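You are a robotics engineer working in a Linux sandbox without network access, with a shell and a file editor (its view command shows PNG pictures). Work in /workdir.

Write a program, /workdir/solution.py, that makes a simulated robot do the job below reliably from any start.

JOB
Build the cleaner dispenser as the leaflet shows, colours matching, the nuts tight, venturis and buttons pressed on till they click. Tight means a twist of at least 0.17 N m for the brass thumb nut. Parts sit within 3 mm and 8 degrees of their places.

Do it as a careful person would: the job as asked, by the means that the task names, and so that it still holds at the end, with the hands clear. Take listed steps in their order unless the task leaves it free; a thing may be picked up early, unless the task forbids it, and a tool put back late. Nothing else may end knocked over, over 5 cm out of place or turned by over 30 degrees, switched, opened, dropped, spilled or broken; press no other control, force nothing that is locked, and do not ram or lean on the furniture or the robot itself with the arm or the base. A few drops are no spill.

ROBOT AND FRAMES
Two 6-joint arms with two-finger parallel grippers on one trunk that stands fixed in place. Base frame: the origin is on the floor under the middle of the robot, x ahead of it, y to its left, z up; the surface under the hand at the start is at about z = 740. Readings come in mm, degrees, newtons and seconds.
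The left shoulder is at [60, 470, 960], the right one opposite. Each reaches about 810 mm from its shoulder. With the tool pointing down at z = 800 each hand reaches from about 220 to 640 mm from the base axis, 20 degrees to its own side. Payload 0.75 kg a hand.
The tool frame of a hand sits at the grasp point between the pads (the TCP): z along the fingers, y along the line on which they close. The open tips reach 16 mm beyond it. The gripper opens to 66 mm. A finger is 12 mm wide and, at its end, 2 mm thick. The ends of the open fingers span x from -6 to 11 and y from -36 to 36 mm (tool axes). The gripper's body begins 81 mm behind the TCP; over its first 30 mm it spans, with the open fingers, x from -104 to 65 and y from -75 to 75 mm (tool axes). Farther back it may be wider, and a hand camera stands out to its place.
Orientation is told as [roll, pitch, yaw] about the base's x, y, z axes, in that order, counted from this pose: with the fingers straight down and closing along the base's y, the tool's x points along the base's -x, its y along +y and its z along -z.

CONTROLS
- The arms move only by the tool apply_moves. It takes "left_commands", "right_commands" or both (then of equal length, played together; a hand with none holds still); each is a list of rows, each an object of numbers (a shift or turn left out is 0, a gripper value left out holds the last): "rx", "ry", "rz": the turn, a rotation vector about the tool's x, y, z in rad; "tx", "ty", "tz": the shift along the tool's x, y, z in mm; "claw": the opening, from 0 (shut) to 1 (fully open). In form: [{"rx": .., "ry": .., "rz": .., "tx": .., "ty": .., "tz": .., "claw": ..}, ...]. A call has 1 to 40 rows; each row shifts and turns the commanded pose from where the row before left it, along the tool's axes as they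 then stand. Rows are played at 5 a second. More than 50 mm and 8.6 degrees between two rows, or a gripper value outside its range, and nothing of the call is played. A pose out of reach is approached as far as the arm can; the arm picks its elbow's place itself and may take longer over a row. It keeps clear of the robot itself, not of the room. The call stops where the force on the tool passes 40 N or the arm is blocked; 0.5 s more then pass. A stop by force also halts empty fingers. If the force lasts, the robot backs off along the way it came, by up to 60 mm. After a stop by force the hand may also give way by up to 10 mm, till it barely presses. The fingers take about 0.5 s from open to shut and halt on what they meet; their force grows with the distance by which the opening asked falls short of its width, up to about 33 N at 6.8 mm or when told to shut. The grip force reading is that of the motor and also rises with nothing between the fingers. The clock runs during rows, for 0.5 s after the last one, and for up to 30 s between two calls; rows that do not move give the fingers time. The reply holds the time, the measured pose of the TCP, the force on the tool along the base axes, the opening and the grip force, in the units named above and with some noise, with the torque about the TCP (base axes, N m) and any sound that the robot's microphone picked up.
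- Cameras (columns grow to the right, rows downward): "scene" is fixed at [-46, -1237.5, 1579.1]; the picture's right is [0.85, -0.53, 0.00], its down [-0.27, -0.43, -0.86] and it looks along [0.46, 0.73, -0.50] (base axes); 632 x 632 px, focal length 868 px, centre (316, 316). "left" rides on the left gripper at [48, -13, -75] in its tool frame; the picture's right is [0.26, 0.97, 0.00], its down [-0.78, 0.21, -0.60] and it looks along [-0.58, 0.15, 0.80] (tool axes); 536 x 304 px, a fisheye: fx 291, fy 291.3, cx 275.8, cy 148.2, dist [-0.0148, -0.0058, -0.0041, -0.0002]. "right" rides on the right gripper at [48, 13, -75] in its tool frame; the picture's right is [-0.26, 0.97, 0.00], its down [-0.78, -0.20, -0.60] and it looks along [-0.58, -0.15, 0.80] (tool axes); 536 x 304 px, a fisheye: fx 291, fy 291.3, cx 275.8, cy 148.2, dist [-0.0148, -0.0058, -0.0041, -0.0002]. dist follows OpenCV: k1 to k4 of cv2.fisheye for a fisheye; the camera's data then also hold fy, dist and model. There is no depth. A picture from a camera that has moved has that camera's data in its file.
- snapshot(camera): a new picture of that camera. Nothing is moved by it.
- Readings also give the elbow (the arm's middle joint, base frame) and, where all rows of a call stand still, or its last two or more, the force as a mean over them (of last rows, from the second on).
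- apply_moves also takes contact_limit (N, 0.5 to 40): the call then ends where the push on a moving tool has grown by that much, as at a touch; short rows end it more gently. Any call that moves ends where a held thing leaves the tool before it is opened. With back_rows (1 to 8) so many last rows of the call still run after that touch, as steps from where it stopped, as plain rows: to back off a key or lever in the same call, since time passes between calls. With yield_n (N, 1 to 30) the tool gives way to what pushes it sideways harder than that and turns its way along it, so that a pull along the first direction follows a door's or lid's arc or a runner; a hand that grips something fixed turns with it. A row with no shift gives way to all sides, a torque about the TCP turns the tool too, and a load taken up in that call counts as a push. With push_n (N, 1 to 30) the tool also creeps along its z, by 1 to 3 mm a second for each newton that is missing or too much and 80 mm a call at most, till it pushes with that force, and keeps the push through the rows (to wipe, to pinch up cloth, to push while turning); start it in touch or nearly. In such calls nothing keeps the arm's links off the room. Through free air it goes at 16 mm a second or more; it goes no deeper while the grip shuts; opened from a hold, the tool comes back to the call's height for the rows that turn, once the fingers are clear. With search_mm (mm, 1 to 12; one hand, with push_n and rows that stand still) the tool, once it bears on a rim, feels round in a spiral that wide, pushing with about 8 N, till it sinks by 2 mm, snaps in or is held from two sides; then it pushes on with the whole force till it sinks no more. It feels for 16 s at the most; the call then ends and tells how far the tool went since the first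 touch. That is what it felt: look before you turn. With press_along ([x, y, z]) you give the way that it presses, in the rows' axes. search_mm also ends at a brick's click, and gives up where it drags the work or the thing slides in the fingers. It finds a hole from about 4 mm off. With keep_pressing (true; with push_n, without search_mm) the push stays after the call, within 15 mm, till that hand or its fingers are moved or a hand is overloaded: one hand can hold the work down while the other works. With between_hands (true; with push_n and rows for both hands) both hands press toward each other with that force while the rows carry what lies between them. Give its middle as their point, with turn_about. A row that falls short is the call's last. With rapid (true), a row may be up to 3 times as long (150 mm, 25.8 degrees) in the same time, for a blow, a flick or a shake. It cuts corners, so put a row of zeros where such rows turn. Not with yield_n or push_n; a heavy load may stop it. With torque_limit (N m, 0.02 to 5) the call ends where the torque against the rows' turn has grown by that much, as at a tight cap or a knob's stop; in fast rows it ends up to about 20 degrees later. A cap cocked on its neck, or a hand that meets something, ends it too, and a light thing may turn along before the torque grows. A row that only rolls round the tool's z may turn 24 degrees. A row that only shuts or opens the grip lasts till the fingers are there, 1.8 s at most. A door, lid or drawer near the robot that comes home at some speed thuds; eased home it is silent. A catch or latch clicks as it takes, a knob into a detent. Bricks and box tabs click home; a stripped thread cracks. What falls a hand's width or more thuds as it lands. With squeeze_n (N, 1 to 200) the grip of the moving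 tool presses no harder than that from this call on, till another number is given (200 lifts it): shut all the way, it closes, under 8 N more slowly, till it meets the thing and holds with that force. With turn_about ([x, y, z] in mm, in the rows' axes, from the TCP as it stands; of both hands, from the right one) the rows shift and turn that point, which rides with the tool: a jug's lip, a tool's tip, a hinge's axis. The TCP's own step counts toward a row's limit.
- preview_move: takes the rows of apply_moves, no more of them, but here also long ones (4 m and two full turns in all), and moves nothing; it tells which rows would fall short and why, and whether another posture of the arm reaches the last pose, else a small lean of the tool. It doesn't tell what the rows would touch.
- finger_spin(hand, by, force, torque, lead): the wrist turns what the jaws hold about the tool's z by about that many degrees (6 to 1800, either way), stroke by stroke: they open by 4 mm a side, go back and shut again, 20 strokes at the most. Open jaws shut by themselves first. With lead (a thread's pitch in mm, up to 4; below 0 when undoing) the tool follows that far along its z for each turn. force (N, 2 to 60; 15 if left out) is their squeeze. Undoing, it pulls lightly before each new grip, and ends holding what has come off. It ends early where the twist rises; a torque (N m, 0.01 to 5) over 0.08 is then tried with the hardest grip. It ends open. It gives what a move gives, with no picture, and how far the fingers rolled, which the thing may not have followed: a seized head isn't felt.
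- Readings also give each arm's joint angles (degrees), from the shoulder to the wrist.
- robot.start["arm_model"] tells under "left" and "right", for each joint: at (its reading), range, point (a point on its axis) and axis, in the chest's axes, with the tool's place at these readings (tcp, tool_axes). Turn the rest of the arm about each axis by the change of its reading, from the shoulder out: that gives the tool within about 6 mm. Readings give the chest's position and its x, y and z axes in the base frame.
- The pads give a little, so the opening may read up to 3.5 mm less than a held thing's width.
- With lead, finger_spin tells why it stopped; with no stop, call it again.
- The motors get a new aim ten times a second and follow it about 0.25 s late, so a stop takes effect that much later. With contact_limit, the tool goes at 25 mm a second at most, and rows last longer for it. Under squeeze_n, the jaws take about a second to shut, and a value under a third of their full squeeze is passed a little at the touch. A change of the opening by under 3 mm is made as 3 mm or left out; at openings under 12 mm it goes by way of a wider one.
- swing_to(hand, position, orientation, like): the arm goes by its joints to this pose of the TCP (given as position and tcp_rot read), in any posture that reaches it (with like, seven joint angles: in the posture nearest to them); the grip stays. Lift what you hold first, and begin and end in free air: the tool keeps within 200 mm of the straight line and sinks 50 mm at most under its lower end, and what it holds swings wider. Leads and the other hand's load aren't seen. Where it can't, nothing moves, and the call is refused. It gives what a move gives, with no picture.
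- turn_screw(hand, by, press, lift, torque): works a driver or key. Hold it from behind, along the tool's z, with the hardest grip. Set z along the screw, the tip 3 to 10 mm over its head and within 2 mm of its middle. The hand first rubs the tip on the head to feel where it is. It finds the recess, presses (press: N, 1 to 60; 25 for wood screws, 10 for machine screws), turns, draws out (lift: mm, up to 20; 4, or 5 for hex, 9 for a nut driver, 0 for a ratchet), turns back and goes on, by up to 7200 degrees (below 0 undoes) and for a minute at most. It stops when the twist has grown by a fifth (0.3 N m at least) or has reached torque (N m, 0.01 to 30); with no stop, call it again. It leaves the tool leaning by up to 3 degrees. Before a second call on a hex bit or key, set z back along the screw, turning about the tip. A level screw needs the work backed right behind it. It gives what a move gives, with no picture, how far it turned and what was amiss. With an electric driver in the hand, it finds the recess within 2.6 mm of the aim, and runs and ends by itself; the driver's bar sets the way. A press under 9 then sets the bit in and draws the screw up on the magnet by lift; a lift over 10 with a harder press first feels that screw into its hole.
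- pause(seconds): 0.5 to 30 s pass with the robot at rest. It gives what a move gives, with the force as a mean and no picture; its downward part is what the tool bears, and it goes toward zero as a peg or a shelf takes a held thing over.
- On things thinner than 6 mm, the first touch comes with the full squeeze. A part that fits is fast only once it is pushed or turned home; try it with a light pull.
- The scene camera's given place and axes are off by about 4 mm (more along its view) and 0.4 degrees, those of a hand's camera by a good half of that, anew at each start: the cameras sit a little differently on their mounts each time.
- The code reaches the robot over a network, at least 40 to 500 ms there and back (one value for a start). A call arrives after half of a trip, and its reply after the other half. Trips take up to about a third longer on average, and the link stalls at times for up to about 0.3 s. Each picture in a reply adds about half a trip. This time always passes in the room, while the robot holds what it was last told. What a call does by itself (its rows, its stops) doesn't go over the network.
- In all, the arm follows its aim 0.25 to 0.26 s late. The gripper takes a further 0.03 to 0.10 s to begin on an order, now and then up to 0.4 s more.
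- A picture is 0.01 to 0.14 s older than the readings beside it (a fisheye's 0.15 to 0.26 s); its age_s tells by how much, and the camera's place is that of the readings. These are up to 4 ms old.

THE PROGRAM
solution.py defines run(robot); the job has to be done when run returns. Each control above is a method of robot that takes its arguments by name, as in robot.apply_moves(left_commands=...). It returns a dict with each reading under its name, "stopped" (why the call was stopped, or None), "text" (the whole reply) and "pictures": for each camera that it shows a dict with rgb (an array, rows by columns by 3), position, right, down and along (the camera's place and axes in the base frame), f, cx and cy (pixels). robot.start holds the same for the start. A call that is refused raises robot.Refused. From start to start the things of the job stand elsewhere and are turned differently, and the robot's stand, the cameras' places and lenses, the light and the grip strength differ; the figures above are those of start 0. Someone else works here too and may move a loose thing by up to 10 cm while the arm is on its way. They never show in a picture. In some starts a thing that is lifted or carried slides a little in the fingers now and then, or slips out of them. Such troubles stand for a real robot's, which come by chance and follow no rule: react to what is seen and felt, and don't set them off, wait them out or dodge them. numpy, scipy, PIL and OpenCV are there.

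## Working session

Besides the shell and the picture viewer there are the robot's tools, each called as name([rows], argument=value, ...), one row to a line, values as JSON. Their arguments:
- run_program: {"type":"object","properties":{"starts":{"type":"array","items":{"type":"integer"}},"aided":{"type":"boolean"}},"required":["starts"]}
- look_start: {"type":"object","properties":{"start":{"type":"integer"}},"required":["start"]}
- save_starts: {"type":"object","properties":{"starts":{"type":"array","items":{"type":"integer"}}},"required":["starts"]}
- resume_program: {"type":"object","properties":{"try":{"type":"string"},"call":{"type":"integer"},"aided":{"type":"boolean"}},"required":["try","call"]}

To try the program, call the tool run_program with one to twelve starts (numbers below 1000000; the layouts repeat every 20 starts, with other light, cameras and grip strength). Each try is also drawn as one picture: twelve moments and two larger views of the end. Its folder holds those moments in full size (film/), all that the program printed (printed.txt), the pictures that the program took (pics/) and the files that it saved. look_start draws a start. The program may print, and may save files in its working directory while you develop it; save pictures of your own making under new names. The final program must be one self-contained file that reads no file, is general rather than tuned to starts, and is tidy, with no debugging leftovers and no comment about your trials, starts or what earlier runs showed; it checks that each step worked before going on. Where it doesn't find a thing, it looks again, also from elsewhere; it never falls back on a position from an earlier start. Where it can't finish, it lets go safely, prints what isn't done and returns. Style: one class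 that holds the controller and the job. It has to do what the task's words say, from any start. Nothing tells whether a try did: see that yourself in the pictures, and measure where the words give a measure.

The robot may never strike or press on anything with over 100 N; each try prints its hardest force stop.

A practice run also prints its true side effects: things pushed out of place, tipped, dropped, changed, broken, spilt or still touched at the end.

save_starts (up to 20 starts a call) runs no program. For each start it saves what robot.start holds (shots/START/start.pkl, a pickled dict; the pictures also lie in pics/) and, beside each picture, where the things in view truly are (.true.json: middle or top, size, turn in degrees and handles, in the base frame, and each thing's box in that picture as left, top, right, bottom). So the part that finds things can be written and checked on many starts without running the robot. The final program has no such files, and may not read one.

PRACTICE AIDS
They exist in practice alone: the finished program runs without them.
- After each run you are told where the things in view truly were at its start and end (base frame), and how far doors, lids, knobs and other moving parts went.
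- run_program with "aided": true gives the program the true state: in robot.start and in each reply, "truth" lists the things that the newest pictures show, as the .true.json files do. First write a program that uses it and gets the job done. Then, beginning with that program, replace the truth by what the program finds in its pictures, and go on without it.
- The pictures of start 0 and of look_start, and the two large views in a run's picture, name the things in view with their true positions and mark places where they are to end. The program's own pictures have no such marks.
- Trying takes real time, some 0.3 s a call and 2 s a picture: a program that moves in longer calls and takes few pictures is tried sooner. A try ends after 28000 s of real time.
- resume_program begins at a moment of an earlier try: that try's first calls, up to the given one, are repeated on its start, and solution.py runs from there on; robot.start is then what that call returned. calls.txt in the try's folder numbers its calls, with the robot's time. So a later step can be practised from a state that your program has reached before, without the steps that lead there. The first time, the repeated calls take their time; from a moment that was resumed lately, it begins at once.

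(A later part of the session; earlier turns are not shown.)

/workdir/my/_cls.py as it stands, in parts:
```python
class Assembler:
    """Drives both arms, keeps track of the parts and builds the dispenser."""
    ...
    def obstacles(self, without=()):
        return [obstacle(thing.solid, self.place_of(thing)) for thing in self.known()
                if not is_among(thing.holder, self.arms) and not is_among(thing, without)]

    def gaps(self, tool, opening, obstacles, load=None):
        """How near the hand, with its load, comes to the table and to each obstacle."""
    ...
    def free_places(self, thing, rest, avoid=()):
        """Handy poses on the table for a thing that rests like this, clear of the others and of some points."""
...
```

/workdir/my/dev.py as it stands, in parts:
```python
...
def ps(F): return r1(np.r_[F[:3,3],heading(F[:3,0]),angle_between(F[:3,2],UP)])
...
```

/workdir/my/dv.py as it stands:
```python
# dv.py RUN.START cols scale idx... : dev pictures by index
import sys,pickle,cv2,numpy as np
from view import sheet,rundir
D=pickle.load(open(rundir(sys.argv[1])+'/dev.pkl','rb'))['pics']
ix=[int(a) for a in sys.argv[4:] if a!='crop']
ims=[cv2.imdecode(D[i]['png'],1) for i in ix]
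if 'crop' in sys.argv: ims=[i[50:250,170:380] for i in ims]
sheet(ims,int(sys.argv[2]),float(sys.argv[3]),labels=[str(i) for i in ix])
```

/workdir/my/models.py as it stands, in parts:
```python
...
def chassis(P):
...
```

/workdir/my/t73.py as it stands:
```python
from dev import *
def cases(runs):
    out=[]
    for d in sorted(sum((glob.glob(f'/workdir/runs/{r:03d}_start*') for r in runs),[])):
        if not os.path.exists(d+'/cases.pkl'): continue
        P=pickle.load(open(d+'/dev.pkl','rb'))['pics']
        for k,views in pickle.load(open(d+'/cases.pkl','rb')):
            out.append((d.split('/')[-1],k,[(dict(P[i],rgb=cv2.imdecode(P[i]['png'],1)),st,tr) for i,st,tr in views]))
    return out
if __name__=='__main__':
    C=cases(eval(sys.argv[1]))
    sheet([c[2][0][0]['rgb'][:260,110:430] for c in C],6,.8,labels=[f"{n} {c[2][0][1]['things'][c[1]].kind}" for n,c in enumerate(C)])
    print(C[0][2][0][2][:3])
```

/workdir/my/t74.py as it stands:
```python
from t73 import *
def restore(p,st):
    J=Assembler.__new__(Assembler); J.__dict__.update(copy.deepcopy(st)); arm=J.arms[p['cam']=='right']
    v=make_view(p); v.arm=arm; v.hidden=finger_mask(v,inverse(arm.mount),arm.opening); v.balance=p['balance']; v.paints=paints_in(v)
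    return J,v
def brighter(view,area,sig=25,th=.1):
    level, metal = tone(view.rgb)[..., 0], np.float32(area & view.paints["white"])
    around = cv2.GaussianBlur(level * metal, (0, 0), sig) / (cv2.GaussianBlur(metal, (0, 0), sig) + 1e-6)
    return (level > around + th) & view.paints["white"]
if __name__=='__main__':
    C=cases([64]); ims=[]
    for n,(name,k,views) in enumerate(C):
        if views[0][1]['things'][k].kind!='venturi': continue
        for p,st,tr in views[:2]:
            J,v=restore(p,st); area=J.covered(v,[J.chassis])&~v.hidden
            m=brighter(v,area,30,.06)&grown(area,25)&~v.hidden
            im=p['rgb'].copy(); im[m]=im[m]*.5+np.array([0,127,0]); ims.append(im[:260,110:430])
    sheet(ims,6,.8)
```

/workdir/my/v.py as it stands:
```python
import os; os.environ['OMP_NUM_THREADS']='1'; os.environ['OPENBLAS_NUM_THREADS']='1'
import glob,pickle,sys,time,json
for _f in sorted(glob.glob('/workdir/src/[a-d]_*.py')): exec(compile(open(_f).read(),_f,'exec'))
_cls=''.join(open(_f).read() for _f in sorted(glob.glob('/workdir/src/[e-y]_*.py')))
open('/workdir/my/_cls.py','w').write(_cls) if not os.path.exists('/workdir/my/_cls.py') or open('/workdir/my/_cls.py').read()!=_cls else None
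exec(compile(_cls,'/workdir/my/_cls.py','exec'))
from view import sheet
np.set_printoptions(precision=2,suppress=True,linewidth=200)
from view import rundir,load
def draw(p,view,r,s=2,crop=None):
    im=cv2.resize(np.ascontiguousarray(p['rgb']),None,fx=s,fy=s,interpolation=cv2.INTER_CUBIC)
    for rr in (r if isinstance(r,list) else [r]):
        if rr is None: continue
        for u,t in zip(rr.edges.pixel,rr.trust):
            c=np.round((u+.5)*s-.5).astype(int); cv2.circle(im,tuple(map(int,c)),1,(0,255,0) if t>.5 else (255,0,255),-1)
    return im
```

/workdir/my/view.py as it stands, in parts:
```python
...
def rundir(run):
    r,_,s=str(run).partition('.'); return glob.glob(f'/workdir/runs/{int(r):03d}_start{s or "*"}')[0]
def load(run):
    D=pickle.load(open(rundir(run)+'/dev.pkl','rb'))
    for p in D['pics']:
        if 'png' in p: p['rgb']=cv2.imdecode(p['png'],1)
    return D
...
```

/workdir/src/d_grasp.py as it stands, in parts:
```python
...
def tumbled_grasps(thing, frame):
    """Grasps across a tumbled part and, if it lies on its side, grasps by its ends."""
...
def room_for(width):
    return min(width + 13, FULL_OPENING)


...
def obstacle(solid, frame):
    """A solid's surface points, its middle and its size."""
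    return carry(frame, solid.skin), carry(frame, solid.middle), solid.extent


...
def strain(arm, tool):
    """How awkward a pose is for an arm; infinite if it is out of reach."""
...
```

```bash
cd /workdir; cat src/c_vision.py
```

```text
# ---------------------------------------------------------------- cameras

def make_view(picture):
    """A hand camera's picture with its fisheye lens, ready for measuring."""
    rgb = np.asarray(picture["rgb"], np.float32)
    axes = np.array([picture["right"], picture["down"], picture["along"]], float).T
    return SimpleNamespace(
        rgb=cv2.GaussianBlur(rgb, (0, 0), 0.6), size=np.array(rgb.shape[1::-1]), dist=picture["dist"],
        focal=np.array([picture["f"], picture["fy"]], float),
        centre=np.array([picture["cx"], picture["cy"]], float) - 0.5,
        read=pose(Rotation.from_matrix(axes).as_matrix(), picture["position"]),
        hidden=np.zeros(rgb.shape[:2], bool), balance=np.zeros(3))


def distort(view, angle):
    return angle * (1 + sum(k * angle ** (2 * i + 2) for i, k in enumerate(view.dist)))


def project(view, points):
    points = np.asarray(points, float)
    radius = np.hypot(points[..., 0], points[..., 1]) + 1e-9
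    angle = np.minimum(np.arctan2(radius, points[..., 2]), 1.5)
    return points[..., :2] * (distort(view, angle) / radius)[..., None] * view.focal + view.centre


def sight_lines(view, pixels):
    flat = (np.asarray(pixels, float) - view.centre) / view.focal
    radius = np.hypot(flat[..., 0], flat[..., 1]) + 1e-9
    angles = np.linspace(0, 1.5, 600)
    angle = np.interp(radius, distort(view, angles), angles)
    return np.concatenate([flat * (np.sin(angle) / radius)[..., None], np.cos(angle)[..., None]], -1)


def is_shown(view, pixels, border=3):
    inside = np.all((pixels >= border) & (pixels <= view.size - 1 - border), -1)
    at = np.clip(np.round(pixels).astype(int), 0, view.size - 1)
    return inside & ~view.hidden[at[..., 1], at[..., 0]]


def colours_at(image, pixels):
    grid = pixels.reshape(len(pixels), -1, 2).astype(np.float32)
    found = cv2.remap(image, grid, None, cv2.INTER_LINEAR, borderMode=cv2.BORDER_REPLICATE)
    return found.reshape(pixels.shape[:-1] + (3,))


def tone(rgb):
    """Log brightness and two log colour contrasts, which shade hardly changes."""
    rgb = np.maximum(rgb, 0)
    level = rgb.mean(-1, keepdims=True)
    red, green, blue = np.moveaxis(np.log(rgb + 0.15 * level + 6), -1, 0)
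    return np.stack([np.log(level[..., 0] + 8), (red - blue) * 0.707, (2 * green - red - blue) * 0.408], -1)


# ---------------------------------------------------------------- solids

def cast(solid, origin, lines):
    """Where lines from one point first meet a solid: distance, piece and normal."""
    offset = (origin - solid.centre)[None]
    reciprocal = 1 / np.where(np.abs(lines) < 1e-9, 1e-9, lines)[:, None]
    middle, spread = -offset * reciprocal, solid.half[None] * np.abs(reciprocal)
    enter, leave = middle - spread, middle + spread
    enter = np.where(solid.across[None], -np.inf, enter)
    leave = np.where(solid.across[None], np.inf, leave)
    face = enter.argmax(2)
    near, far = enter.max(2), leave.min(2)
    a = lines ** 2 @ solid.across.T + 1e-12
    b = lines @ (offset[0] * solid.across).T
    c = (offset[0] ** 2 * solid.across).sum(1) - solid.radius ** 2
    root = np.sqrt(np.maximum(b * b - a * c, 0))
    on_barrel = solid.round & ((-b - root) / a > near)
    near = np.where(on_barrel, (-b - root) / a, near)
    far = np.where(solid.round, np.minimum(far, (-b + root) / a), far)
    near = np.where((near < far) & (near > 0), near, np.inf)
    piece = near.argmin(1)
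    each = np.arange(len(lines))
    distance = near[each, piece]
    radial = (origin + np.minimum(distance, 1e5)[:, None] * lines - solid.centre[piece]) * solid.across[piece]
    flat = -np.eye(3)[face[each, piece]] * np.sign(lines)
    barrel = on_barrel[each, piece]
    return distance, piece * 4 + np.where(barrel, 3, face[each, piece]), np.where(barrel[:, None], unit(radial), flat)


def outline(solid, origin, step):
    """Points on a solid's edges and contours as seen from a point, an angle of step apart."""
    pieces, spots, tangents = [], [], []
    eye = np.eye(3)
    for index in np.flatnonzero(solid.drawn):
        half, gap = solid.half[index], step * np.linalg.norm(origin - solid.centre[index])
        toward = origin - solid.centre[index]
        lines = []
        if solid.round[index]:
            axis = int(np.argmin(solid.across[index]))
            first, second, radius = (axis + 1) % 3, (axis + 2) % 3, solid.radius[index]
            angles = np.linspace(0, 2 * np.pi, max(8, int(2 * np.pi * radius / gap)), endpoint=False)[:, None]
            for end in (1, -1) if half[axis] > 0.2 else (1 if toward[axis] > 0 else -1,):
                spots.append(np.cos(angles) * eye[first] + np.sin(angles) * eye[second] + end * eye[axis])
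                tangents.append(np.cos(angles) * eye[second] - np.sin(angles) * eye[first])
                pieces.append(np.full(len(angles), index))
            away = np.hypot(toward[first], toward[second])
            if away > radius:
                for side in (1, -1):
                    angle = np.arctan2(toward[second], toward[first]) + side * np.arccos(radius / away)
                    lines.append((np.cos(angle) * eye[first] + np.sin(angle) * eye[second], axis))
        else:
            for axis in range(3):
                first, second = (axis + 1) % 3, (axis + 2) % 3
                for a, b in ((1, 1), (1, -1), (-1, 1), (-1, -1)):
                    facing = a * toward[first] > half[first] or b * toward[second] > half[second]
                    if facing and (half[2] > 0.2 or axis == 2 or (a if first == 2 else b) > 0):
                        lines.append((a * eye[first] + b * eye[second], axis))
        for base, axis in lines:
            count = int(2 * half[axis] / gap + 0.5)
            along = (np.arange(count)[:, None] + 0.5) / max(count, 1) * 2 - 1
            spots.append(base + along * eye[axis])
            tangents.append(np.tile(eye[axis], (count, 1)))
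            pieces.append(np.full(count, index))
    return np.concatenate(pieces), np.concatenate(spots), np.concatenate(tangents)


def render(view, bodies, pixels, up):
    """What the pixels should show, given solids and their poses in the camera's frame."""
    lines = sight_lines(view, pixels)
    depth = np.full(len(lines), np.inf)
    label = np.full(len(lines), -1)
    colour = np.tile(np.array(COLOURS["table"], float), (len(lines), 1))
    for number, (solid, frame) in enumerate(bodies):
        middle = carry(frame, solid.middle)
        near = np.flatnonzero(middle @ middle - np.maximum(lines @ middle, 0) ** 2 < solid.extent ** 2)
        if len(near):
            distance, face, normal = cast(solid, inverse(frame)[:3, 3], lines[near] @ frame[:3, :3])
            front = distance < depth[near]
            light = 0.72 + 0.28 * (not solid.glints) * normal[front] @ (up @ frame[:3, :3])
            near = near[front]
            depth[near], label[near] = distance[front], number * 1000 + face[front]
            colour[near] = solid.colour[face[front] // 4] * light[:, None]
    return depth, label, colour


def edge_points(view, bodies, chosen, up, spacing):
    """The visible edge points of the chosen bodies, with the colours due on their two sides."""
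    rows = []
    for number in chosen:
        solid, frame = bodies[number]
        piece, place, tangent = outline(solid, inverse(frame)[:3, 3], spacing / view.focal[0])
        point = carry(frame, solid.centre[piece] + place * solid.half[piece])
        rows.append(np.c_[point, tangent @ frame[:3, :3].T, number * 250 + piece])
    rows = np.vstack(rows)
    rows = rows[(rows[:, 2] > 5) & is_shown(view, project(view, rows[:, :3]))]
    point, pixel = rows[:, :3], project(view, rows[:, :3])
    along = project(view, point + 0.05 * rows[:, 3:6]) - pixel
    normal = unit(along)[:, ::-1] * [1, -1]
    probes = pixel[:, None] + normal[:, None] * np.array([-2.0, -0.2, 0.2, 2.0])[:, None]
    depth, label, colour = render(view, bodies, probes.reshape(-1, 2), up)
    depth, label, colour = depth.reshape(-1, 4), label.reshape(-1, 4), colour.reshape(-1, 4, 3)
    distance = np.linalg.norm(point, axis=1, keepdims=True)
    own = (label[:, 1:3] // 4 == rows[:, 6:7]) & (np.abs(depth[:, 1:3] - distance) < 3 + 0.02 * distance)
    due = tone(colour[:, [0, 3]])
    contrast = np.linalg.norm((due[:, 1] - due[:, 0]) * [1, 2, 2], axis=1)
    clean = np.abs(tone(colour[:, 1:3]) - due).max((1, 2)) < 0.2 + 0.15 * contrast
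    keep = own.any(1) & (label[:, 1] != label[:, 2]) & (contrast > 0.2) & clean
    is_open, step = label[:, [0, 3]] < 0, colour[:, 3] - colour[:, 0]
    by_hue = is_open.any(1) & bodies[chosen[0]][0].glints
    step[by_hue] -= step[by_hue].mean(1, keepdims=True)
    return SimpleNamespace(point=point[keep], pixel=pixel[keep], normal=normal[keep], due=due[keep],
                           step=unit(step[keep]), open=is_open[keep], by_hue=by_hue[keep])


def edge_likeness(view, edges, before, after):
    """How well (0 to 1) the tones found on both sides of each edge point fit those that are due."""
    due, open_side = edges.due[:, None], edges.open[:, None]
    found = np.stack([before, after], 2) - view.balance
    slack = 0.11 + 0.22 * np.linalg.norm(due[..., 1:], axis=-1)
    slack = slack + 0.1 * np.linalg.norm(due[:, :, 0, 1:] - due[:, :, 1, 1:], axis=-1)[..., None]
    hue = np.exp(-0.5 * ((found[..., 1:] - due[..., 1:]) ** 2).sum(-1) / slack ** 2)
    hue = np.where(open_side, 0.3 + 0.7 * hue, hue).prod(-1)
    jump, due_jump = found[:, :, 1] - found[:, :, 0], due[:, :, 1] - due[:, :, 0]
    jump[edges.by_hue, :, 0] = due_jump[edges.by_hue, :, 0] = 0
    bright = np.exp(-0.5 * ((jump[..., 0] - due_jump[..., 0]) / (0.3 + 0.45 * np.abs(due_jump[..., 0]))) ** 2)
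    weights = np.array([1.0, 4.0, 4.0])
    share = (jump * due_jump) @ weights / (due_jump ** 2 @ weights)
    return hue * bright * np.clip(share * 3, 0, 1)


def best_shifts(view, edges, reach, count):
    """The shifts of the whole outline in the picture that fit best."""
    stride = 2 if reach < 45 else 3
    line = np.arange(-(int(reach) // stride), int(reach) // stride + 1) * stride
    grid = np.stack(np.meshgrid(line, line), -1).reshape(-1, 2)
    some = slice(None, None, max(1, len(edges.point) // 140))
    edges = SimpleNamespace(**{name: values[some] for name, values in vars(edges).items()})
    places = edges.pixel[:, None] + grid
    tones = tone(view.rgb).astype(np.float32)
    sides = [colours_at(tones, places + side * edges.normal[:, None]) for side in (-2.5, 2.5)]
    likeness = np.where(is_shown(view, places), edge_likeness(view, edges, *sides), 0.1)
    score = likeness.mean(0) * (1 - 0.25 * (grid ** 2).sum(1) / reach ** 2)
    found = []
    for _ in range(count):
        best = grid[score.argmax()]
        if found and score.max() < 0.7 * found[0][1]:
            break
        found.append((best, score.max()))
        score[np.linalg.norm(grid - best, axis=1) < 7] = -1
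    return [best for best, _ in found]


def edge_candidates(view, edges, reach):
    """Along each edge point's normal: where the picture has edges, and how well each fits."""
    offsets = np.arange(-reach - 2, reach + 2.1, 0.5)
    places = edges.pixel[:, None] + edges.normal[:, None] * offsets[:, None]
    aside = edges.normal[:, None, ::-1] * [1, -1]
    profile = sum(colours_at(view.rgb, places + k * aside) for k in (-1, 0, 1)) / 3
    level = (profile * edges.step[:, None]).sum(-1)
    slope = level[:, 2:] - level[:, :-2]
    left, mid, right = slope[:, 2:-4], slope[:, 3:-3], slope[:, 4:-2]
    peak = (mid > left) & (mid >= right) & (mid > 1.2) & is_shown(view, places[:, 4:-4])
    where = offsets[4:-4] + 0.25 * (left - right) / np.minimum(left + right - 2 * mid, -1e-6) * peak
    tones = tone(profile)
    return where, edge_likeness(view, edges, tones[:, :-8], tones[:, 8:]) * peak


def pixel_jacobian(view, points):
    """How pixels move with a twist of the points in the camera's frame."""
    base = project(view, points)
    by_shift = np.stack([(project(view, points + 0.01 * axis) - base) / 0.01 for axis in np.eye(3)], -1)
    return np.concatenate([by_shift, np.cross(points[:, None], by_shift)], -1)


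def settle_outline(view, edges_at, prior, twist):
    """Draws an outline onto the picture's edges, from a first twist."""
    weight_of_prior = np.linalg.inv(prior)
    for reach, widths in ((8, (4, 3, 2.2, 1.6)), (5, (2.2, 1.5, 1.1)), (3, (1.2, 0.9, 0.7, 0.7))):
        edges = edges_at(twist_pose(twist))
        if len(edges.point) < 8:
            return None
        where, likeness = edge_candidates(view, edges, reach)
        slopes = np.einsum("ni,nij->nj", edges.normal, pixel_jacobian(view, edges.point))
        change = np.zeros(6)
        for width in widths:
            miss = where - (slopes @ change)[:, None]
            share = likeness * np.exp(-0.5 * (miss / width) ** 2)
            total = share.sum(1)
            trust = total / (total + 0.1)
            scale = 1 / (max(width, 0.8) ** 2 * max(1.0, np.sqrt(trust.sum() / 12)))
            miss = (share * miss).sum(1) / (total + 1e-9)
            information = scale * slopes.T @ (slopes * trust[:, None])
            pull = scale * slopes.T @ (trust * miss)
            change = change + np.linalg.solve(information + weight_of_prior, pull - weight_of_prior @ (twist + change))
        twist = pose_twist(twist_pose(change) @ twist_pose(twist))
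    return SimpleNamespace(twist=twist, information=information, quality=float(trust.mean()),
                           support=float(trust.sum()), surprise=float(twist @ weight_of_prior @ twist))


def fit_outline(view, edges_at, prior, first=np.zeros(6)):
    """Finds the twist (camera frame) that lays an outline on the picture; None if it is out of sight."""
    edges = edges_at(twist_pose(first))
    if len(edges.point) < 8:
        return None
    slopes = pixel_jacobian(view, edges.point)
    mean = slopes.mean(0)
    spread = mean @ prior @ mean.T
    reach = min(3 * np.sqrt(np.linalg.eigvalsh(spread)[1]), 75)
    starts = [np.zeros(2)] if reach < 6 else best_shifts(view, edges, reach, 2)
    gain = prior @ mean.T @ np.linalg.inv(spread + np.eye(2))
    results = [settle_outline(view, edges_at, prior, first + gain @ start) for start in starts]
    results = [result for result in results if result is not None]
    return max(results, key=lambda r: r.quality * r.support ** 0.25 * np.exp(-r.surprise / 200), default=None)


def fit(view, bodies, chosen, up, prior):
    """Fits the chosen bodies as one rigid group, the others hiding what they hide."""
    def edges_at(move):
        moved = [(solid, move @ frame if k in chosen else frame) for k, (solid, frame) in enumerate(bodies)]
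        return edge_points(view, moved, chosen, up, 4.0)
    return fit_outline(view, edges_at, prior)


def paints_in(view):
    """For each group of colours, the pixels that show it."""
    tones = tone(view.rgb) - view.balance
    warmth, greenness = tones[..., 1] - 0.02, tones[..., 2] - 0.02
    hue = np.degrees(np.arctan2(greenness, warmth))
    nearest = np.abs(wrap(hue[..., None] - list(HUES.values()))).argmin(-1)
    strength = np.hypot(warmth, greenness)
    paints = {name: (nearest == k) & (strength > (0.42 if name == "blue" else 0.3)) for k, name in enumerate(HUES)}
    plain = (strength < 0.2) & (warmth > -0.11)
    wire = cv2.morphologyEx(plain.astype(np.uint8), cv2.MORPH_CLOSE, np.ones((5, 5), np.uint8)) > 0
    return dict(paints, brass=paints["yellow"], steel=plain, wire=wire,
                white=plain & (tones[..., 0] > 4.5), black=plain & (tones[..., 0] < 4.62))


def standing_out(view, area):
    """The white pixels that are brighter than the bare metal of an area around them."""
    level, metal = tone(view.rgb)[..., 0], np.float32(area & view.paints["white"])
    total, weight = (cv2.GaussianBlur(values, (0, 0), 30) for values in (level * metal, metal))
    return view.paints["white"] & (level > total / (weight + 1e-6) + 0.08)


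def silhouette(view, solid, frame, paint=None):
    """The pixels that a solid covers, or those of its pieces of one paint."""
    mask = np.zeros(view.hidden.shape, np.uint8)
    for own, hull in solid.hulls:
        points = carry(frame, hull)
        points = points[points[:, 2] > 5]
        if paint in (None, own) and len(points):
            cv2.fillConvexPoly(mask, cv2.convexHull(np.round(project(view, points) * 4).astype(np.int32)), 1, shift=2)
    return mask


def grown(mask, pixels):
    return cv2.dilate(mask.astype(np.uint8), np.ones((2 * pixels + 1,) * 2, np.uint8)) > 0


def blobs_in(mask, least):
    """Each patch of a mask, as its own mask and its middle."""
    opened = cv2.morphologyEx(mask.astype(np.uint8), cv2.MORPH_OPEN, np.ones((2, 2), np.uint8))
    count, labels, stats, middles = cv2.connectedComponentsWithStats(opened)
    return [(labels == k, middles[k]) for k in range(1, count) if stats[k, cv2.CC_STAT_AREA] >= least]


def best_overlap(evidence, mask):
    """The shift that lays a mask on the most evidence, and how much that is."""
    left, top, width, height = cv2.boundingRect(mask)
    if not width:
        return np.zeros(2), 0.0
    slack = max(width, height) // 3 + 2
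    window = np.pad(evidence, slack)[top:top + height + 2 * slack, left:left + width + 2 * slack]
    shape = np.float32(mask[top:top + height, left:left + width])
    _, most, _, at = cv2.minMaxLoc(cv2.matchTemplate(window, shape, cv2.TM_CCORR))
    return np.array(at, float) - slack, most


def finger_points(points, side, opening):
    points = np.array(points, float)
    points[..., 1] = side * (points[..., 1] + opening / 2)
    return points


def finger_edges(view, tool, opening):
    """The fingers' own contour, for a pose of the tool in the camera's frame."""
    points, normals = [], []
    for side in (-1, 1):
        corners = carry(tool, finger_points(FINGER_CONTOUR, side, opening))
        for start, end, count in zip(corners, corners[1:], (22, 7, 22)):
            line = start + np.linspace(0.06, 0.94, count)[:, None] * (end - start)
            along = unit(project(view, line + 0.01 * (end - start)) - project(view, line))
            points.append(line)
            normals.append(along[:, ::-1] * [-side, side])
    points, normals = np.vstack(points), np.vstack(normals)
    count = len(points)
    due = tone(np.array([COLOURS["black"], COLOURS["table"]], float))
    return SimpleNamespace(point=points, pixel=project(view, points), normal=normals, due=np.tile(due, (count, 1, 1)),
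                           step=np.full((count, 3), 0.577), open=np.tile([False, True], (count, 1)),
                           by_hue=np.zeros(count, bool))


def finger_mask(view, tool, opening):
    mask = np.zeros(view.hidden.shape, np.uint8)
    for side, hull in product((-1, 1), FINGER_HULLS):
        corners = carry(tool, finger_points(hull, side, opening))
        chords = [corners[:, None] + share * (corners - corners[:, None]) for share in np.linspace(0, 0.5, 4)]
        pixels = project(view, np.reshape(chords, (-1, 3)))
        cv2.fillConvexPoly(mask, cv2.convexHull(np.round(pixels).astype(np.int32)), 1)
    return grown(mask, 2)
```

View /workdir/my/c.png

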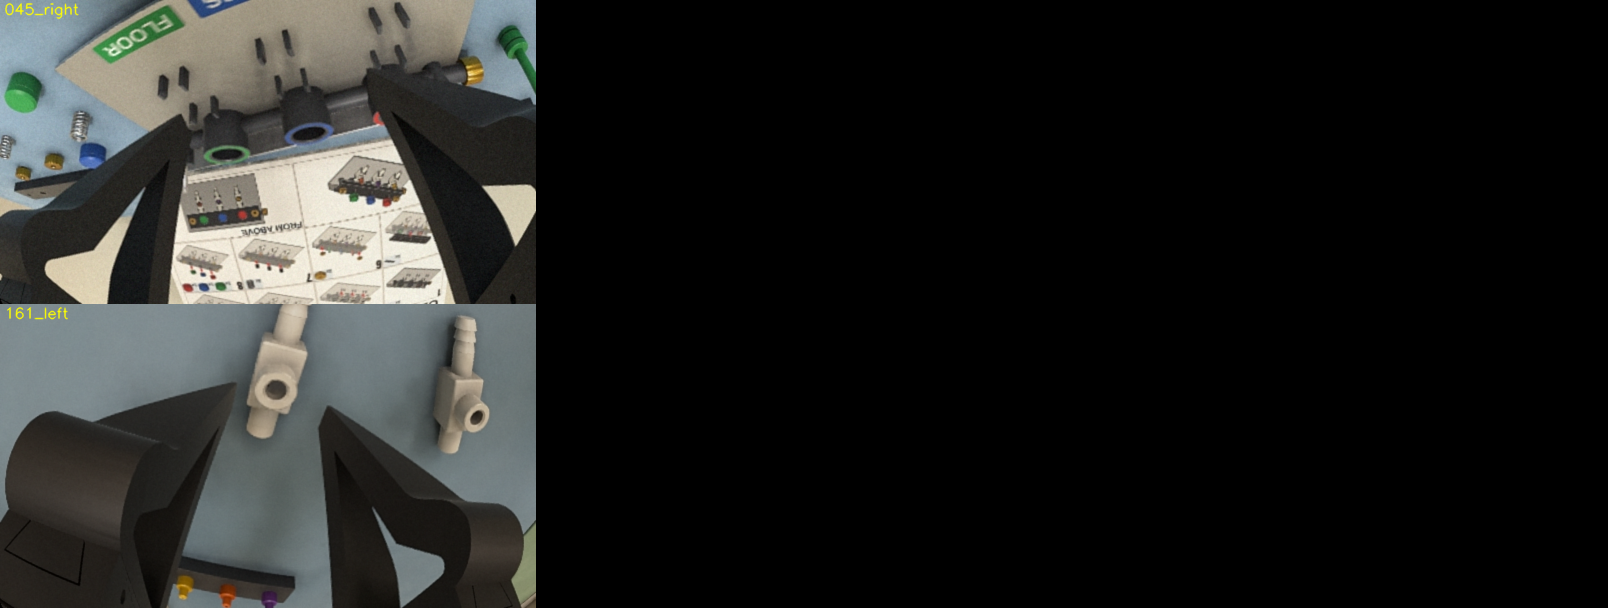

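```bash
cd /workdir/my; python3 dv.py 65.402 3 1 43 44 45; cp a.png b.png; python3 dv.py 65.406 3 1 161 162 163; cp a.png c.png;  python3 dv.py 65.401 3 1 45 46 47; python3 -c "
import cv2,numpy as np
cv2.imwrite('d.png',np.vstack([cv2.imread(f) for f in ('b.png','c.png','a.png')]))"; cat ../src/d_grasp.py ../src/g_plan.py
```

```text
# ---------------------------------------------------------------- grasps

PAD = np.array([3.6, 0.0, 12.0])
ANY_WAY = range(0, 360, 15)
# Where the fingers close on a part: axis, lowest height of the tips, width, azimuths, whether the faces are flat,
# and whether the part can be fitted from that grip.
GRIPS = {
    "chassis": [*(((x, VALVE_ROW), 28.5, POST_WIDTH, ANY_WAY, False, True) for x in STUDS),
                ((0, VALVE_ROW), 28.5, 38, ANY_WAY, False, True)],
    "venturi": [((0, 0), 6, 20, (90, 270), True, True), ((0, 0), 21.5, 17, ANY_WAY, False, False)],
    "tip": [((0, 0), 13.3, 15, ANY_WAY, False, True)], "piston": [((0, 0), 36, 9.6, ANY_WAY, False, True)],
    "cover": [((0, 0), 2.5, 52, (0, 180), True, True)], "nut": [((0, 0), 4, NUT_WIDTH, ANY_WAY, False, True)],
    "spring": [((0, 0), 8, 16.4, ANY_WAY, False, True)], "button": [((0, 0), 6, 30.7, ANY_WAY, False, True)]}
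# Where they close across a part that has tumbled: height on its axis, and width.
CROSS_GRIPS = {"venturi": (28.5, 17), "tip": (17, 15), "piston": (10, 24), "nut": (8.8, NUT_WIDTH),
               "spring": (11, 16.4), "button": (9, 30.7)}
MOST_TILT = {"venturi": 12, "nut": 16, "spring": 24, "button": 24}
# Where the fingertips press on a part: height, opening and azimuths.
PRESS_POINTS = {"venturi": (20, 21.5, (0, 180)), "button": (17.5, 10, ANY_WAY)}
FINGERTIP, FINGER_HEEL = np.array([[3.6, 0.0, 17.2], [8.6, 0.0, 17.6]])


def overhang(axes):
    """How far the fingertips reach below the pads' middle."""
    return -((FINGER_CONTOUR[1:3] - PAD) @ axes[2]).min()


def upright_grasps(kind):
    for (at, low, width, azimuths, flat, fits), tilt in product(GRIPS[kind], range(0, 61, 4)):
        for azimuth in azimuths:
            axes = leaning(azimuth, tilt)
            point = np.r_[at, low + overhang(axes)]
            yield SimpleNamespace(frame=pose(axes, point - axes @ PAD), point=point, width=width, flat=flat, tilt=tilt,
                                  fits=fits, cost=3 * (not fits))


def tumbled_grasps(thing, frame):
    """Grasps across a tumbled part and, if it lies on its side, grasps by its ends."""
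    height, width = CROSS_GRIPS[thing.kind]
    along, on_side = heading(frame[:3, 2]), abs(frame[2, 2]) < 0.7
    floor = underside(thing, frame) if is_perched(thing, frame) else TABLE
    grips = [(height, width, False, along + np.arange(0, 360, 180 if on_side else 30))]
    if on_side:
        grips.append((thing.solid.middle[2], thing.solid.high[2] - thing.solid.low[2], True, (along + 90, along + 270)))
    for height, width, flat, azimuths in grips:
        for azimuth, lean in product(azimuths, range(-44, 53, 4)):
            axes, point = leaning(azimuth, lean), carry(frame, height * UP)
            point[2] = max(point[2], floor + 2 + overhang(axes))
            tool = inverse(frame) @ pose(axes, point - axes @ PAD)
            tilt = 90 if flat else round(heading(-tool[2, [2, 0]]))
            yield SimpleNamespace(frame=tool, point=height * UP, width=width, flat=flat, tilt=tilt,
                                  fits=False, cost=5 * flat)


def grasps_of(thing, frame):
    """Every pose of the tool on a part, in the part's frame, that is worth trying."""
    return upright_grasps(thing.kind) if is_upright(frame) else tumbled_grasps(thing, frame)


def room_for(width):
    return min(width + 13, FULL_OPENING)


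def hand_gap(points, opening):
    """How near points in the tool's frame come to the hand."""
    x, y, depth = points[:, 0], np.abs(points[:, 1]) - opening / 2, 17.3 - points[:, 2]
    finger = np.max([-depth, -y, 0.92 * (y - 2.5 - 0.43 * depth), y - 27, 0.94 * (-x - 1.5 - 0.357 * depth),
                     x - 8.8 - 0.2 * depth - 8 * (depth > 55), np.abs(x) - 30], 0)
    boxes = np.maximum(HAND_BOXES[:, :1] - points, points - HAND_BOXES[:, 1:]).max(2)
    return min(finger.min(), boxes.min())


def obstacle(solid, frame):
    """A solid's surface points, its middle and its size."""
    return carry(frame, solid.skin), carry(frame, solid.middle), solid.extent


def box_gap(points, solid):
    """How far points in a solid's frame lie outside the box around it."""
    return np.linalg.norm(np.maximum(np.maximum(solid.low - points, points - solid.high), 0), axis=-1).min()


def lowest_point(tool, opening):
    tips = [finger_points(FINGER_CONTOUR, side, opening) for side in (-1, 1)]
    return carry(tool, np.vstack(tips + [HAND_CORNERS]))[:, 2].min()


def strain(arm, tool):
    """How awkward a pose is for an arm; infinite if it is out of reach."""
    twisted = abs(wrap(heading(tool[:3, 1]) - 90 - bearing(arm, wrist_of(tool))))
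    tilt = angle_between(tool[:3, 2], -UP)
    if not within_reach(arm, tool) or twisted > 130 or tilt > 62:
        return np.inf
    return (tilt / 15) ** 2 + (twisted / 50) ** 2 + max(0.0, stretch(arm, tool) - REACH + 14) / 10


def hover_over(tool):
    return shift(0, 0, 16) @ tool @ shift(0, 0, -26)


def alike(thing, frame):
    """The poses in which a thing looks as it does in this one."""
    turns = ANY_WAY if thing.kind in ROUND_KINDS else (0, 180) if thing.kind == "cover" else (0,)
    return [frame @ pose(about_z(degrees), [0, 0, 0]) for degrees in turns]


def levelled(frame, height=TABLE):
    return standing(*frame[:2, 3], heading(frame[:3, 0]), height)


def resting(solid, axes, point, over):
    """The pose of a solid, turned like this, that touches the table with one of its points over a spot."""
    return pose(axes, np.r_[over[:2] - (axes @ point)[:2], TABLE - (solid.skin @ axes[2]).min()])


def partway(start, goal, share):
    """The pose of a thing that slides over the table, after a share of its way."""
    yaw = heading(start[:3, 0])
    return standing(*start[:2, 3] + share * (goal - start)[:2, 3], yaw + share * wrap(heading(goal[:3, 0]) - yaw))


def slide_between(start, goal):
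    """How far a thing has to slide, its turn counted in."""
    return distance_between(goal, start, [1, 1, 0, 0, 0, 70])


def swept(points, start, goal):
    """Where the points of a thing pass as it slides to a goal."""
    return np.vstack([carry(partway(start, goal, share), points) for share in np.linspace(0, 1, 16)])


def for_fitting(most_tilt):
    return lambda arm, grasp: grasp.fits and grasp.tilt <= most_tilt


def on_own_post(arm, grasp):
    """Whether the hand stays over its own half of the chassis."""
    return (arm.side * carry(grasp.frame, HAND_CORNERS)[:, 0] < -25).all()


def on_valve(arm, grasp):
    return grasp.width > POST_WIDTH
    # ------------------------------------------------------------ planning

    def obstacles(self, without=()):
        return [obstacle(thing.solid, self.place_of(thing)) for thing in self.known()
                if not is_among(thing.holder, self.arms) and not is_among(thing, without)]

    def gaps(self, tool, opening, obstacles, load=None):
        """How near the hand, with its load, comes to the table and to each obstacle."""
        gaps, from_base = [lowest_point(tool, opening) - TABLE], inverse(tool)
        for points, middle, extent in obstacles:
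            if np.linalg.norm(middle - tool[:3, 3]) < extent + 170:
                points = carry(from_base, points)
                gaps.append(hand_gap(points, opening))
                if load is not None:
                    gaps.append(box_gap(carry(inverse(load.frame), points), load.solid))
        return np.array(gaps)

    def pose_cost(self, arm, tool, width, obstacles):
        """How awkward and how tight a pose is for gripping or letting go."""
        cost = strain(arm, tool)
        if cost < np.inf:
            gaps = self.gaps(tool, room_for(width), obstacles)
            cost += np.inf if gaps.min() < 0.4 else (np.maximum(6 - gaps, 0) ** 2).sum() / 5
        return cost

    def best_release(self, arm, thing, frame, goal, width, obstacles):
        """The cost and the turn with which a thing, held like this, is best put in a place."""
        places = alike(thing, goal)
        options = [(self.pose_cost(arm, place @ inverse(frame), width, obstacles), place) for place in places]
        return min(options, key=lambda option: option[0])

    def turned_to_suit(self, arm, goal):
        """A place for the held thing, turned so that the hand reaches it as the thing sits, or as it was meant to."""
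        for frame in (arm.held.frame, inverse(arm.grasp.frame)):
            cost, place = self.best_release(arm, arm.held, frame, goal, arm.grasp.width, self.obstacles())
            if cost < np.inf:
                return place
        raise RuntimeError(f"the place of the {arm.held.kind} is out of reach")

    def choose_grasp(self, arm, thing, goal, suits=None, without=(), here=None):
        """The best grasp for taking a thing to a goal, or None."""
        here = self.place_of(thing) if here is None else here
        later = self.obstacles([thing, *without])
        now, releases, best = later + [obstacle(thing.solid, here)], {}, None
        for number, grasp in enumerate(grasps_of(thing, here)):
            if suits and not suits(arm, grasp):
                continue
            if strain(arm, here @ grasp.frame) + grasp.cost >= (best.cost if best else np.inf):
                continue
            key = (grasp.tilt, grasp.flat) if thing.kind in ROUND_KINDS else number
            if key not in releases:
                releases[key] = self.best_release(arm, thing, inverse(grasp.frame), goal, grasp.width, later)[0]
            grasp.cost += releases[key] + self.pose_cost(arm, here @ grasp.frame, grasp.width, now)
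            if grasp.cost < (best.cost if best else np.inf):
                best = grasp
        return best

    def choose_roll(self, arm, thing, here):
        """The best grasp for rolling a tumbled part upright where it lies, with the pose that it ends in; or None."""
        later = self.obstacles([thing])
        now, best = later + [obstacle(thing.solid, here)], None
        roll = np.radians(88 if thing.kind == "tip" else 80)
        for grasp in tumbled_grasps(thing, here):
            axes = turn(-roll * np.sign(grasp.tilt) * (here @ grasp.frame)[:3, 1]) @ here[:3, :3]
            grasp.end = resting(thing.solid, axes, grasp.point, carry(here, grasp.point))
            grasp.cost = self.pose_cost(arm, grasp.end @ grasp.frame, grasp.width, later)
            if grasp.cost < np.inf and grasp.end[2, 2] > here[2, 2] + 0.5:
                grasp.cost += self.pose_cost(arm, here @ grasp.frame, grasp.width, now)
                if grasp.cost < (best.cost if best else np.inf):
                    best = grasp
        return best

    def free_places(self, thing, rest, avoid=()):
        """Handy poses on the table for a thing that rests like this, clear of the others and of some points."""
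        turns = [about_z(-90)] if is_upright(rest) else [about_z(yaw) @ rest[:3, :3] for yaw in range(0, 360, 30)]
        poses = [resting(thing.solid, axes, thing.solid.middle, np.zeros(2)) for axes in turns]
        footprint = np.vstack([carry(frame, thing.solid.skin) for frame in poses])[::7 * len(poses), :2]
        points = np.vstack([points for points, _, _ in self.obstacles([thing])] + [np.reshape(avoid, (-1, 3))])
        spots = np.mgrid[290:640:15, -600:420:15].reshape(2, -1).T
        room = cKDTree(points[:, :2]).query(spots[:, None] + footprint, distance_upper_bound=60)[0].min(1)
        away = np.linalg.norm(spots - self.arm_for(thing).shoulder[:2], axis=1)
        cost = np.linalg.norm(spots - self.place_of(thing)[:2, 3], axis=1) / 6 - np.minimum(room, 45)
        cost[(room < 18) | (away < 380) | (away > REACH - 20)] = np.inf
        while cost.min() < np.inf:
            best = spots[cost.argmin()]
            cost[np.linalg.norm(spots - best, axis=1) < 40] = np.inf
            yield from (shift(*best, 0) @ frame for frame in poses)
```

View /workdir/my/d.png

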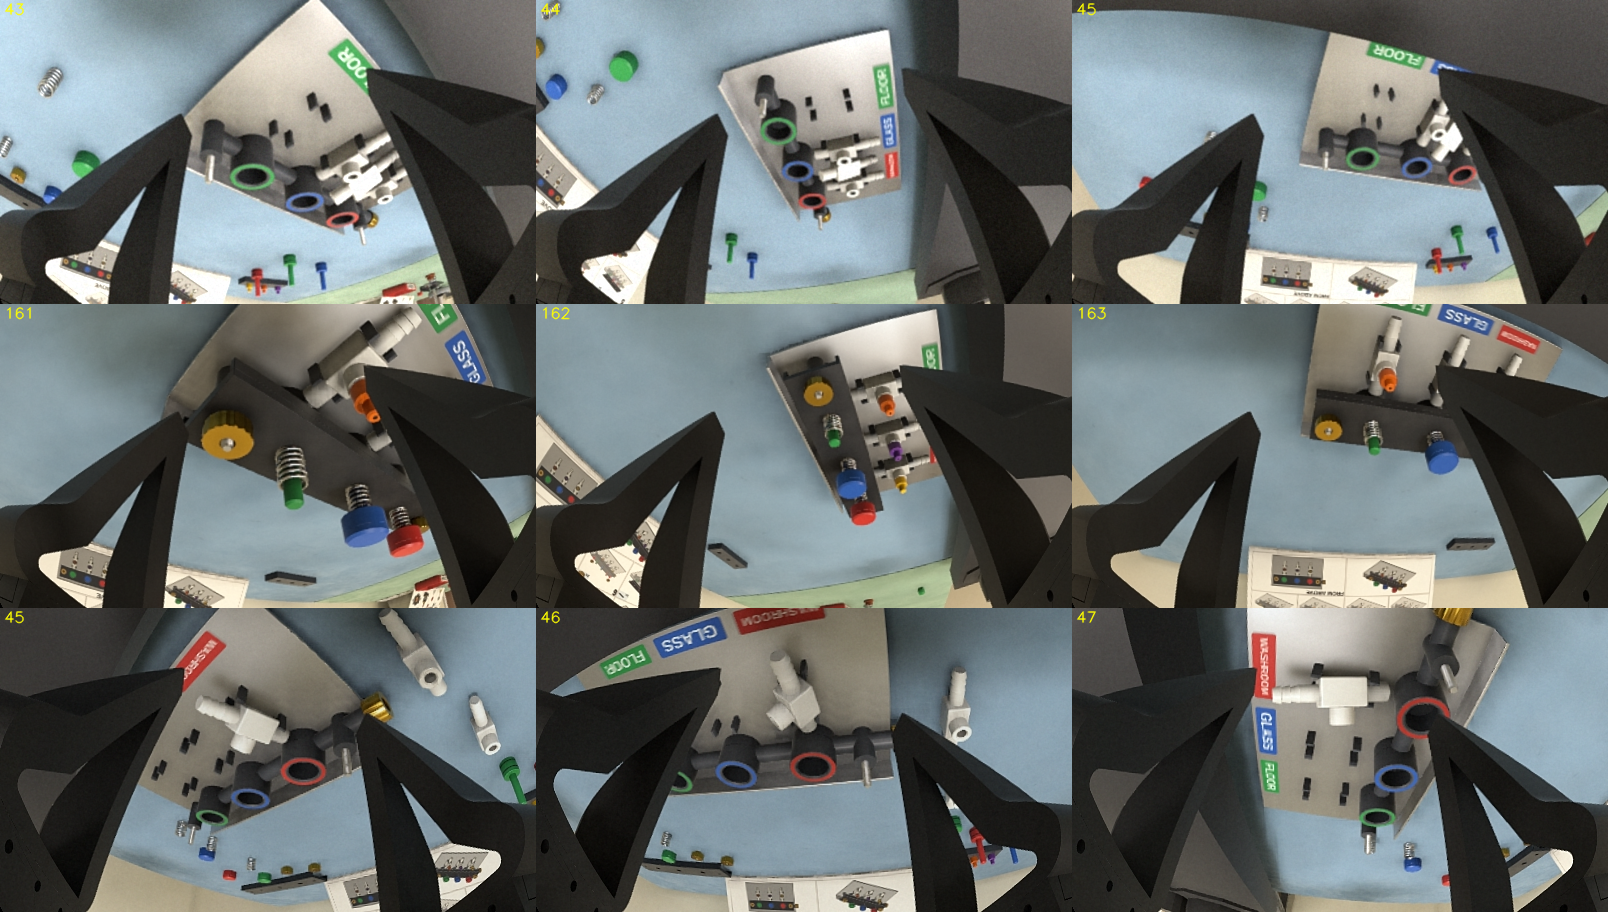

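```bash
cd /workdir/my; cat t78.py; cat t75.py; ls ../runs/065_start401/ ../runs/065_start402; sed -n 1,60p ../src/a_geom.py | grep -A4 "def leaning"; grep -A5 "def leaning\|def is_upright" ../src/*.py; grep -B1 -A14 "def viewpoint" ../src/*.py
```

```text
from t75 import *
for n,k,st in pickle.load(open(sys.argv[1],'rb')):
    J=Assembler.__new__(Assembler); J.__dict__.update(st); t=J.things[k]; t0=time.time()
    places=list(islice(J.free_places(t,t.frame),15)); g=None
    for arm,place in product(J.arms,places):
        g=J.choose_grasp(arm,t,place)
        if g: break
    c=carry(inverse(J.chassis.frame)@t.frame,t.solid.middle)
    print(n,t.kind,r1(c),round(angle_between(t.frame[:3,2],UP)),g and (arm.hand,g.width,g.tilt,round(g.cost,1),r1(np.sort(J.gaps(t.frame@g.frame,room_for(g.width),J.obstacles([t])))[:2])),f'{time.time()-t0:.0f}s',flush=True)
from t74 import *
NAMES={'venturi':'venturi','piston':'piston','button':'button','tip':'tip','nut':'nut','spring':'spring'}
def overlay(J,v,t,rgb):
    im=cv2.resize(rgb,None,fx=1.5,fy=1.5,interpolation=cv2.INTER_CUBIC)
    if t.frame is not None:
        e=edge_points(v,J.bodies(v),[[o is t for o in J.known()].index(True)],J.camera(v.arm)[2,:3],2.0)
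        for u in e.pixel: cv2.circle(im,tuple(map(int,np.round((u+.5)*1.5-.5))),0,(0,255,0),-1)
    return im[:390,165:645]
def err(J,t,tr,st0):
    c=carry(J.place_of(t),t.solid.middle); ch=[w for w in tr if 'chassis' in w['name']][0]
    F=standing(*ch['centre'][:2],ch['yaw'])@shift(8,-2,0)
    c=carry(F@inverse(J.chassis.frame),c)
    w=min([w for w in tr if t.kind in w['name']] or [ch],key=lambda w:np.linalg.norm(c-w['centre']))
    return f"{(c-w['centre']).round(0)} tilt {angle_between(J.place_of(t)[:3,2],UP):.0f}/{w['tilt']}"
if __name__=='__main__':
  C=cases(eval(sys.argv[1])); ims=[]; lab=[]
  for n,(name,k,views) in enumerate(C):
    if len(sys.argv)>2 and n not in eval(sys.argv[2]): continue
    J,_=restore(*views[-1][:2]); t=J.things[k]; out=[]; t0=time.time()
    for o in J.things:
        if o.frame is None and o is not t: o.kind='gone'
    for p,st,tr in views:
        _,v=restore(p,st); arm=v.arm=J.arms[p['cam']=='right']; J.note_angles(arm,p['angles']); J.measure(v,J.chassis)
        if t.frame is None:
            J.spot_perched(v,t); out.append('found '+err(J,t,tr,st) if t.frame is not None else 'none')
            if t.frame is not None: r=J.match(v,t); out[-1]+=f' q{r.quality:.2f}' if r else ''
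        else:
            r=J.remeasure(v,t,[3,3,5,5,5,5]); out.append(f'q{r.quality:.2f} '+err(J,t,tr,st) if r else 'LOST')
            if not r: t.frame=None
    _,v=restore(*views[0][:2]); v.arm=arm; J.note_angles(arm,views[0][0]['angles']); J.measure(v,J.chassis)
    ims.append(overlay(J,v,t,views[0][0]['rgb'])); lab.append(n)
    print(n,t.kind,' | '.join(out),f'{time.time()-t0:.0f}s',flush=True)
  sheet(ims,6,.54,labels=lab)
../runs/065_start401/:
calls.txt
ck_calibrate_left.pkl
ck_calibrate_right.pkl
ck_draw_chassis_near.pkl
ck_get_ready.pkl
ck_retire_left.pkl
ck_retire_right.pkl
dev.pkl
film
film.png
log.txt
pics
printed.txt
solution.py

../runs/065_start402:
calls.txt
ck_calibrate_left.pkl
ck_calibrate_right.pkl
ck_draw_chassis_near.pkl
ck_get_ready.pkl
ck_install_venturi_white_-68.0.pkl
ck_install_venturi_white_0.0.pkl
ck_retire_left.pkl
ck_retire_right.pkl
dev.pkl
film
film.png
log.txt
pics
printed.txt
solution.py
../src/a_geom.py:def is_upright(frame):
../src/a_geom.py-    return frame[2, 2] > 0.9
../src/a_geom.py-
../src/a_geom.py-
../src/a_geom.py-def variances(spread):
../src/a_geom.py-    """The covariance of a twist whose parts are unsure by so many mm and degrees."""
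--
../src/d_arm.py:def leaning(azimuth, tilt):
../src/d_arm.py-    """The tool's axes with the fingers down, leaning by tilt toward azimuth and closing across it."""
../src/d_arm.py-    return about_z(azimuth) @ turn([0, -np.radians(tilt), 0]) @ FINGERS_DOWN
../src/d_arm.py-
../src/d_arm.py-
../src/d_arm.py-def drawn_in(arm, tool):
../src/d_arm.py-
../src/d_arm.py:def viewpoint(arm, point, distance, tilt=0.0, swerve=0.0, spin=0.0, sight=26.0):
../src/d_arm.py-    """A tool pose within reach from which the camera sees a point between the open fingers."""
../src/d_arm.py-    line = np.array([-np.sin(np.radians(sight)), 0, np.cos(np.radians(sight))])
../src/d_arm.py-    for farther, lean in product((0, 40, 80, 120), np.arange(tilt, 50, 2.5)):
../src/d_arm.py-        axes = leaning(bearing(arm, point) + swerve, lean) @ about_z(spin)
../src/d_arm.py-        tool = pose(axes, point - axes @ ((distance + farther) * line + arm.mount[:3, 3] * [1, 0, 1]))
../src/d_arm.py-        if within_reach(arm, tool):
../src/d_arm.py-            break
../src/d_arm.py-    return drawn_in(arm, tool)
../src/d_arm.py-
../src/d_arm.py-
../src/d_arm.py-def upright_angles(arm, tool):
../src/d_arm.py-    """A first guess of the joints for a pose, elbow up and wrist unwound."""
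../src/d_arm.py-    azimuth = bearing(arm, wrist_of(tool))
../src/d_arm.py-    return np.radians([-arm.side * azimuth, 20, 65, 0, 80, arm.side * wrap(heading(tool[:3, 1]) - 90 - azimuth)])
```

```bash
cd /workdir/my; cat t74.py; cat > t80.py <<'EOF'
from dev import *
n,st=pickle.load(open(rundir('65.401')+'/ck_calibrate_right.pkl','rb')); J=Assembler.__new__(Assembler); J.__dict__.update(st)
D=pickle.load(open(rundir('65.401')+'/dev.pkl','rb'))['pics']
for k,c,F in D[47]['things']:
    if k=='chassis': J.chassis.frame=F
    if k=='venturi' and F[2,3]>755: V=F
t=[t for t in J.things if t.kind=='venturi']; t.sort(key=lambda t:t.frame[0,3]); t=t[0]; t.frame=V; print(ps(V))
places=list(islice(J.free_places(t,t.frame),15))
for arm in J.arms:
  now=J.obstacles([t])+[obstacle(t.solid,V)]
  for g in tumbled_grasps(t,V):
    T=V@g.frame
    if strain(arm,T)<np.inf: print(arm.hand,g.flat,g.tilt,round(strain(arm,T),1),np.sort(J.gaps(T,room_for(g.width),now[:-1]))[:1].round(1),J.gaps(T,room_for(g.width),now[-1:])[1:].round(1))
EOF
python3 t80.py | awk 'NR%2==1' | head -50
```

```text
from t73 import *
def restore(p,st):
    J=Assembler.__new__(Assembler); J.__dict__.update(copy.deepcopy(st)); arm=J.arms[p['cam']=='right']
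    v=make_view(p); v.arm=arm; v.hidden=finger_mask(v,inverse(arm.mount),arm.opening); v.balance=p['balance']; v.paints=paints_in(v)
    return J,v
def brighter(view,area,sig=25,th=.1):
    level, metal = tone(view.rgb)[..., 0], np.float32(area & view.paints["white"])
    around = cv2.GaussianBlur(level * metal, (0, 0), sig) / (cv2.GaussianBlur(metal, (0, 0), sig) + 1e-6)
    return (level > around + th) & view.paints["white"]
if __name__=='__main__':
    C=cases([64]); ims=[]
    for n,(name,k,views) in enumerate(C):
        if views[0][1]['things'][k].kind!='venturi': continue
        for p,st,tr in views[:2]:
            J,v=restore(p,st); area=J.covered(v,[J.chassis])&~v.hidden
            m=brighter(v,area,30,.06)&grown(area,25)&~v.hidden
            im=p['rgb'].copy(); im[m]=im[m]*.5+np.array([0,127,0]); ims.append(im[:260,110:430])
    sheet(ims,6,.8)
[275.6, 65.9, 760.3, -109.5, 51.6]
left False 24 3.5 [6.2] [1.7]
left False 32 1.8 [7.2] [1.8]
left False 40 0.7 [8.] [1.2]
left False 48 0.2 [8.5] [1.1]
left False 56 0.2 [8.] [1.7]
left False 64 0.7 [7.2] [1.7]
left False 72 1.9 [7.] [1.9]
left False 80 3.6 [5.9] [2.3]
left True 90 8.5 [-0.3] [1.5]
left True 90 6.1 [6.7] [1.5]
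left True 90 4.2 [5.6] [1.5]
left True 90 3.0 [5.8] [1.5]
left True 90 2.3 [6.7] [1.5]
left True 90 2.2 [7.4] [1.5]
left True 90 2.7 [7.8] [1.5]
left True 90 3.8 [8.] [1.5]
left True 90 6.1 [6.2] [1.5]
left True 90 7.8 [5.6] [1.5]
left True 90 10.1 [6.7] [1.5]
left True 90 12.8 [2.7] [1.5]
left True 90 16.2 [-6.3] [1.5]
right False -60 1.2 [7.4] [1.7]
right False -52 0.5 [8.7] [1.4]
right False -44 0.8 [8.3] [0.9]
right False -36 1.7 [7.6] [1.5]
right False -28 3.2 [6.7] [1.8]
right False -20 5.3 [6.] [1.6]
right False -12 7.9 [5.2] [2.1]
right True 90 1.2 [7.1] [1.5]
right True 90 1.3 [7.7] [1.5]
right True 90 2.0 [7.9] [1.5]
right True 90 8.1 [6.5] [1.5]
```

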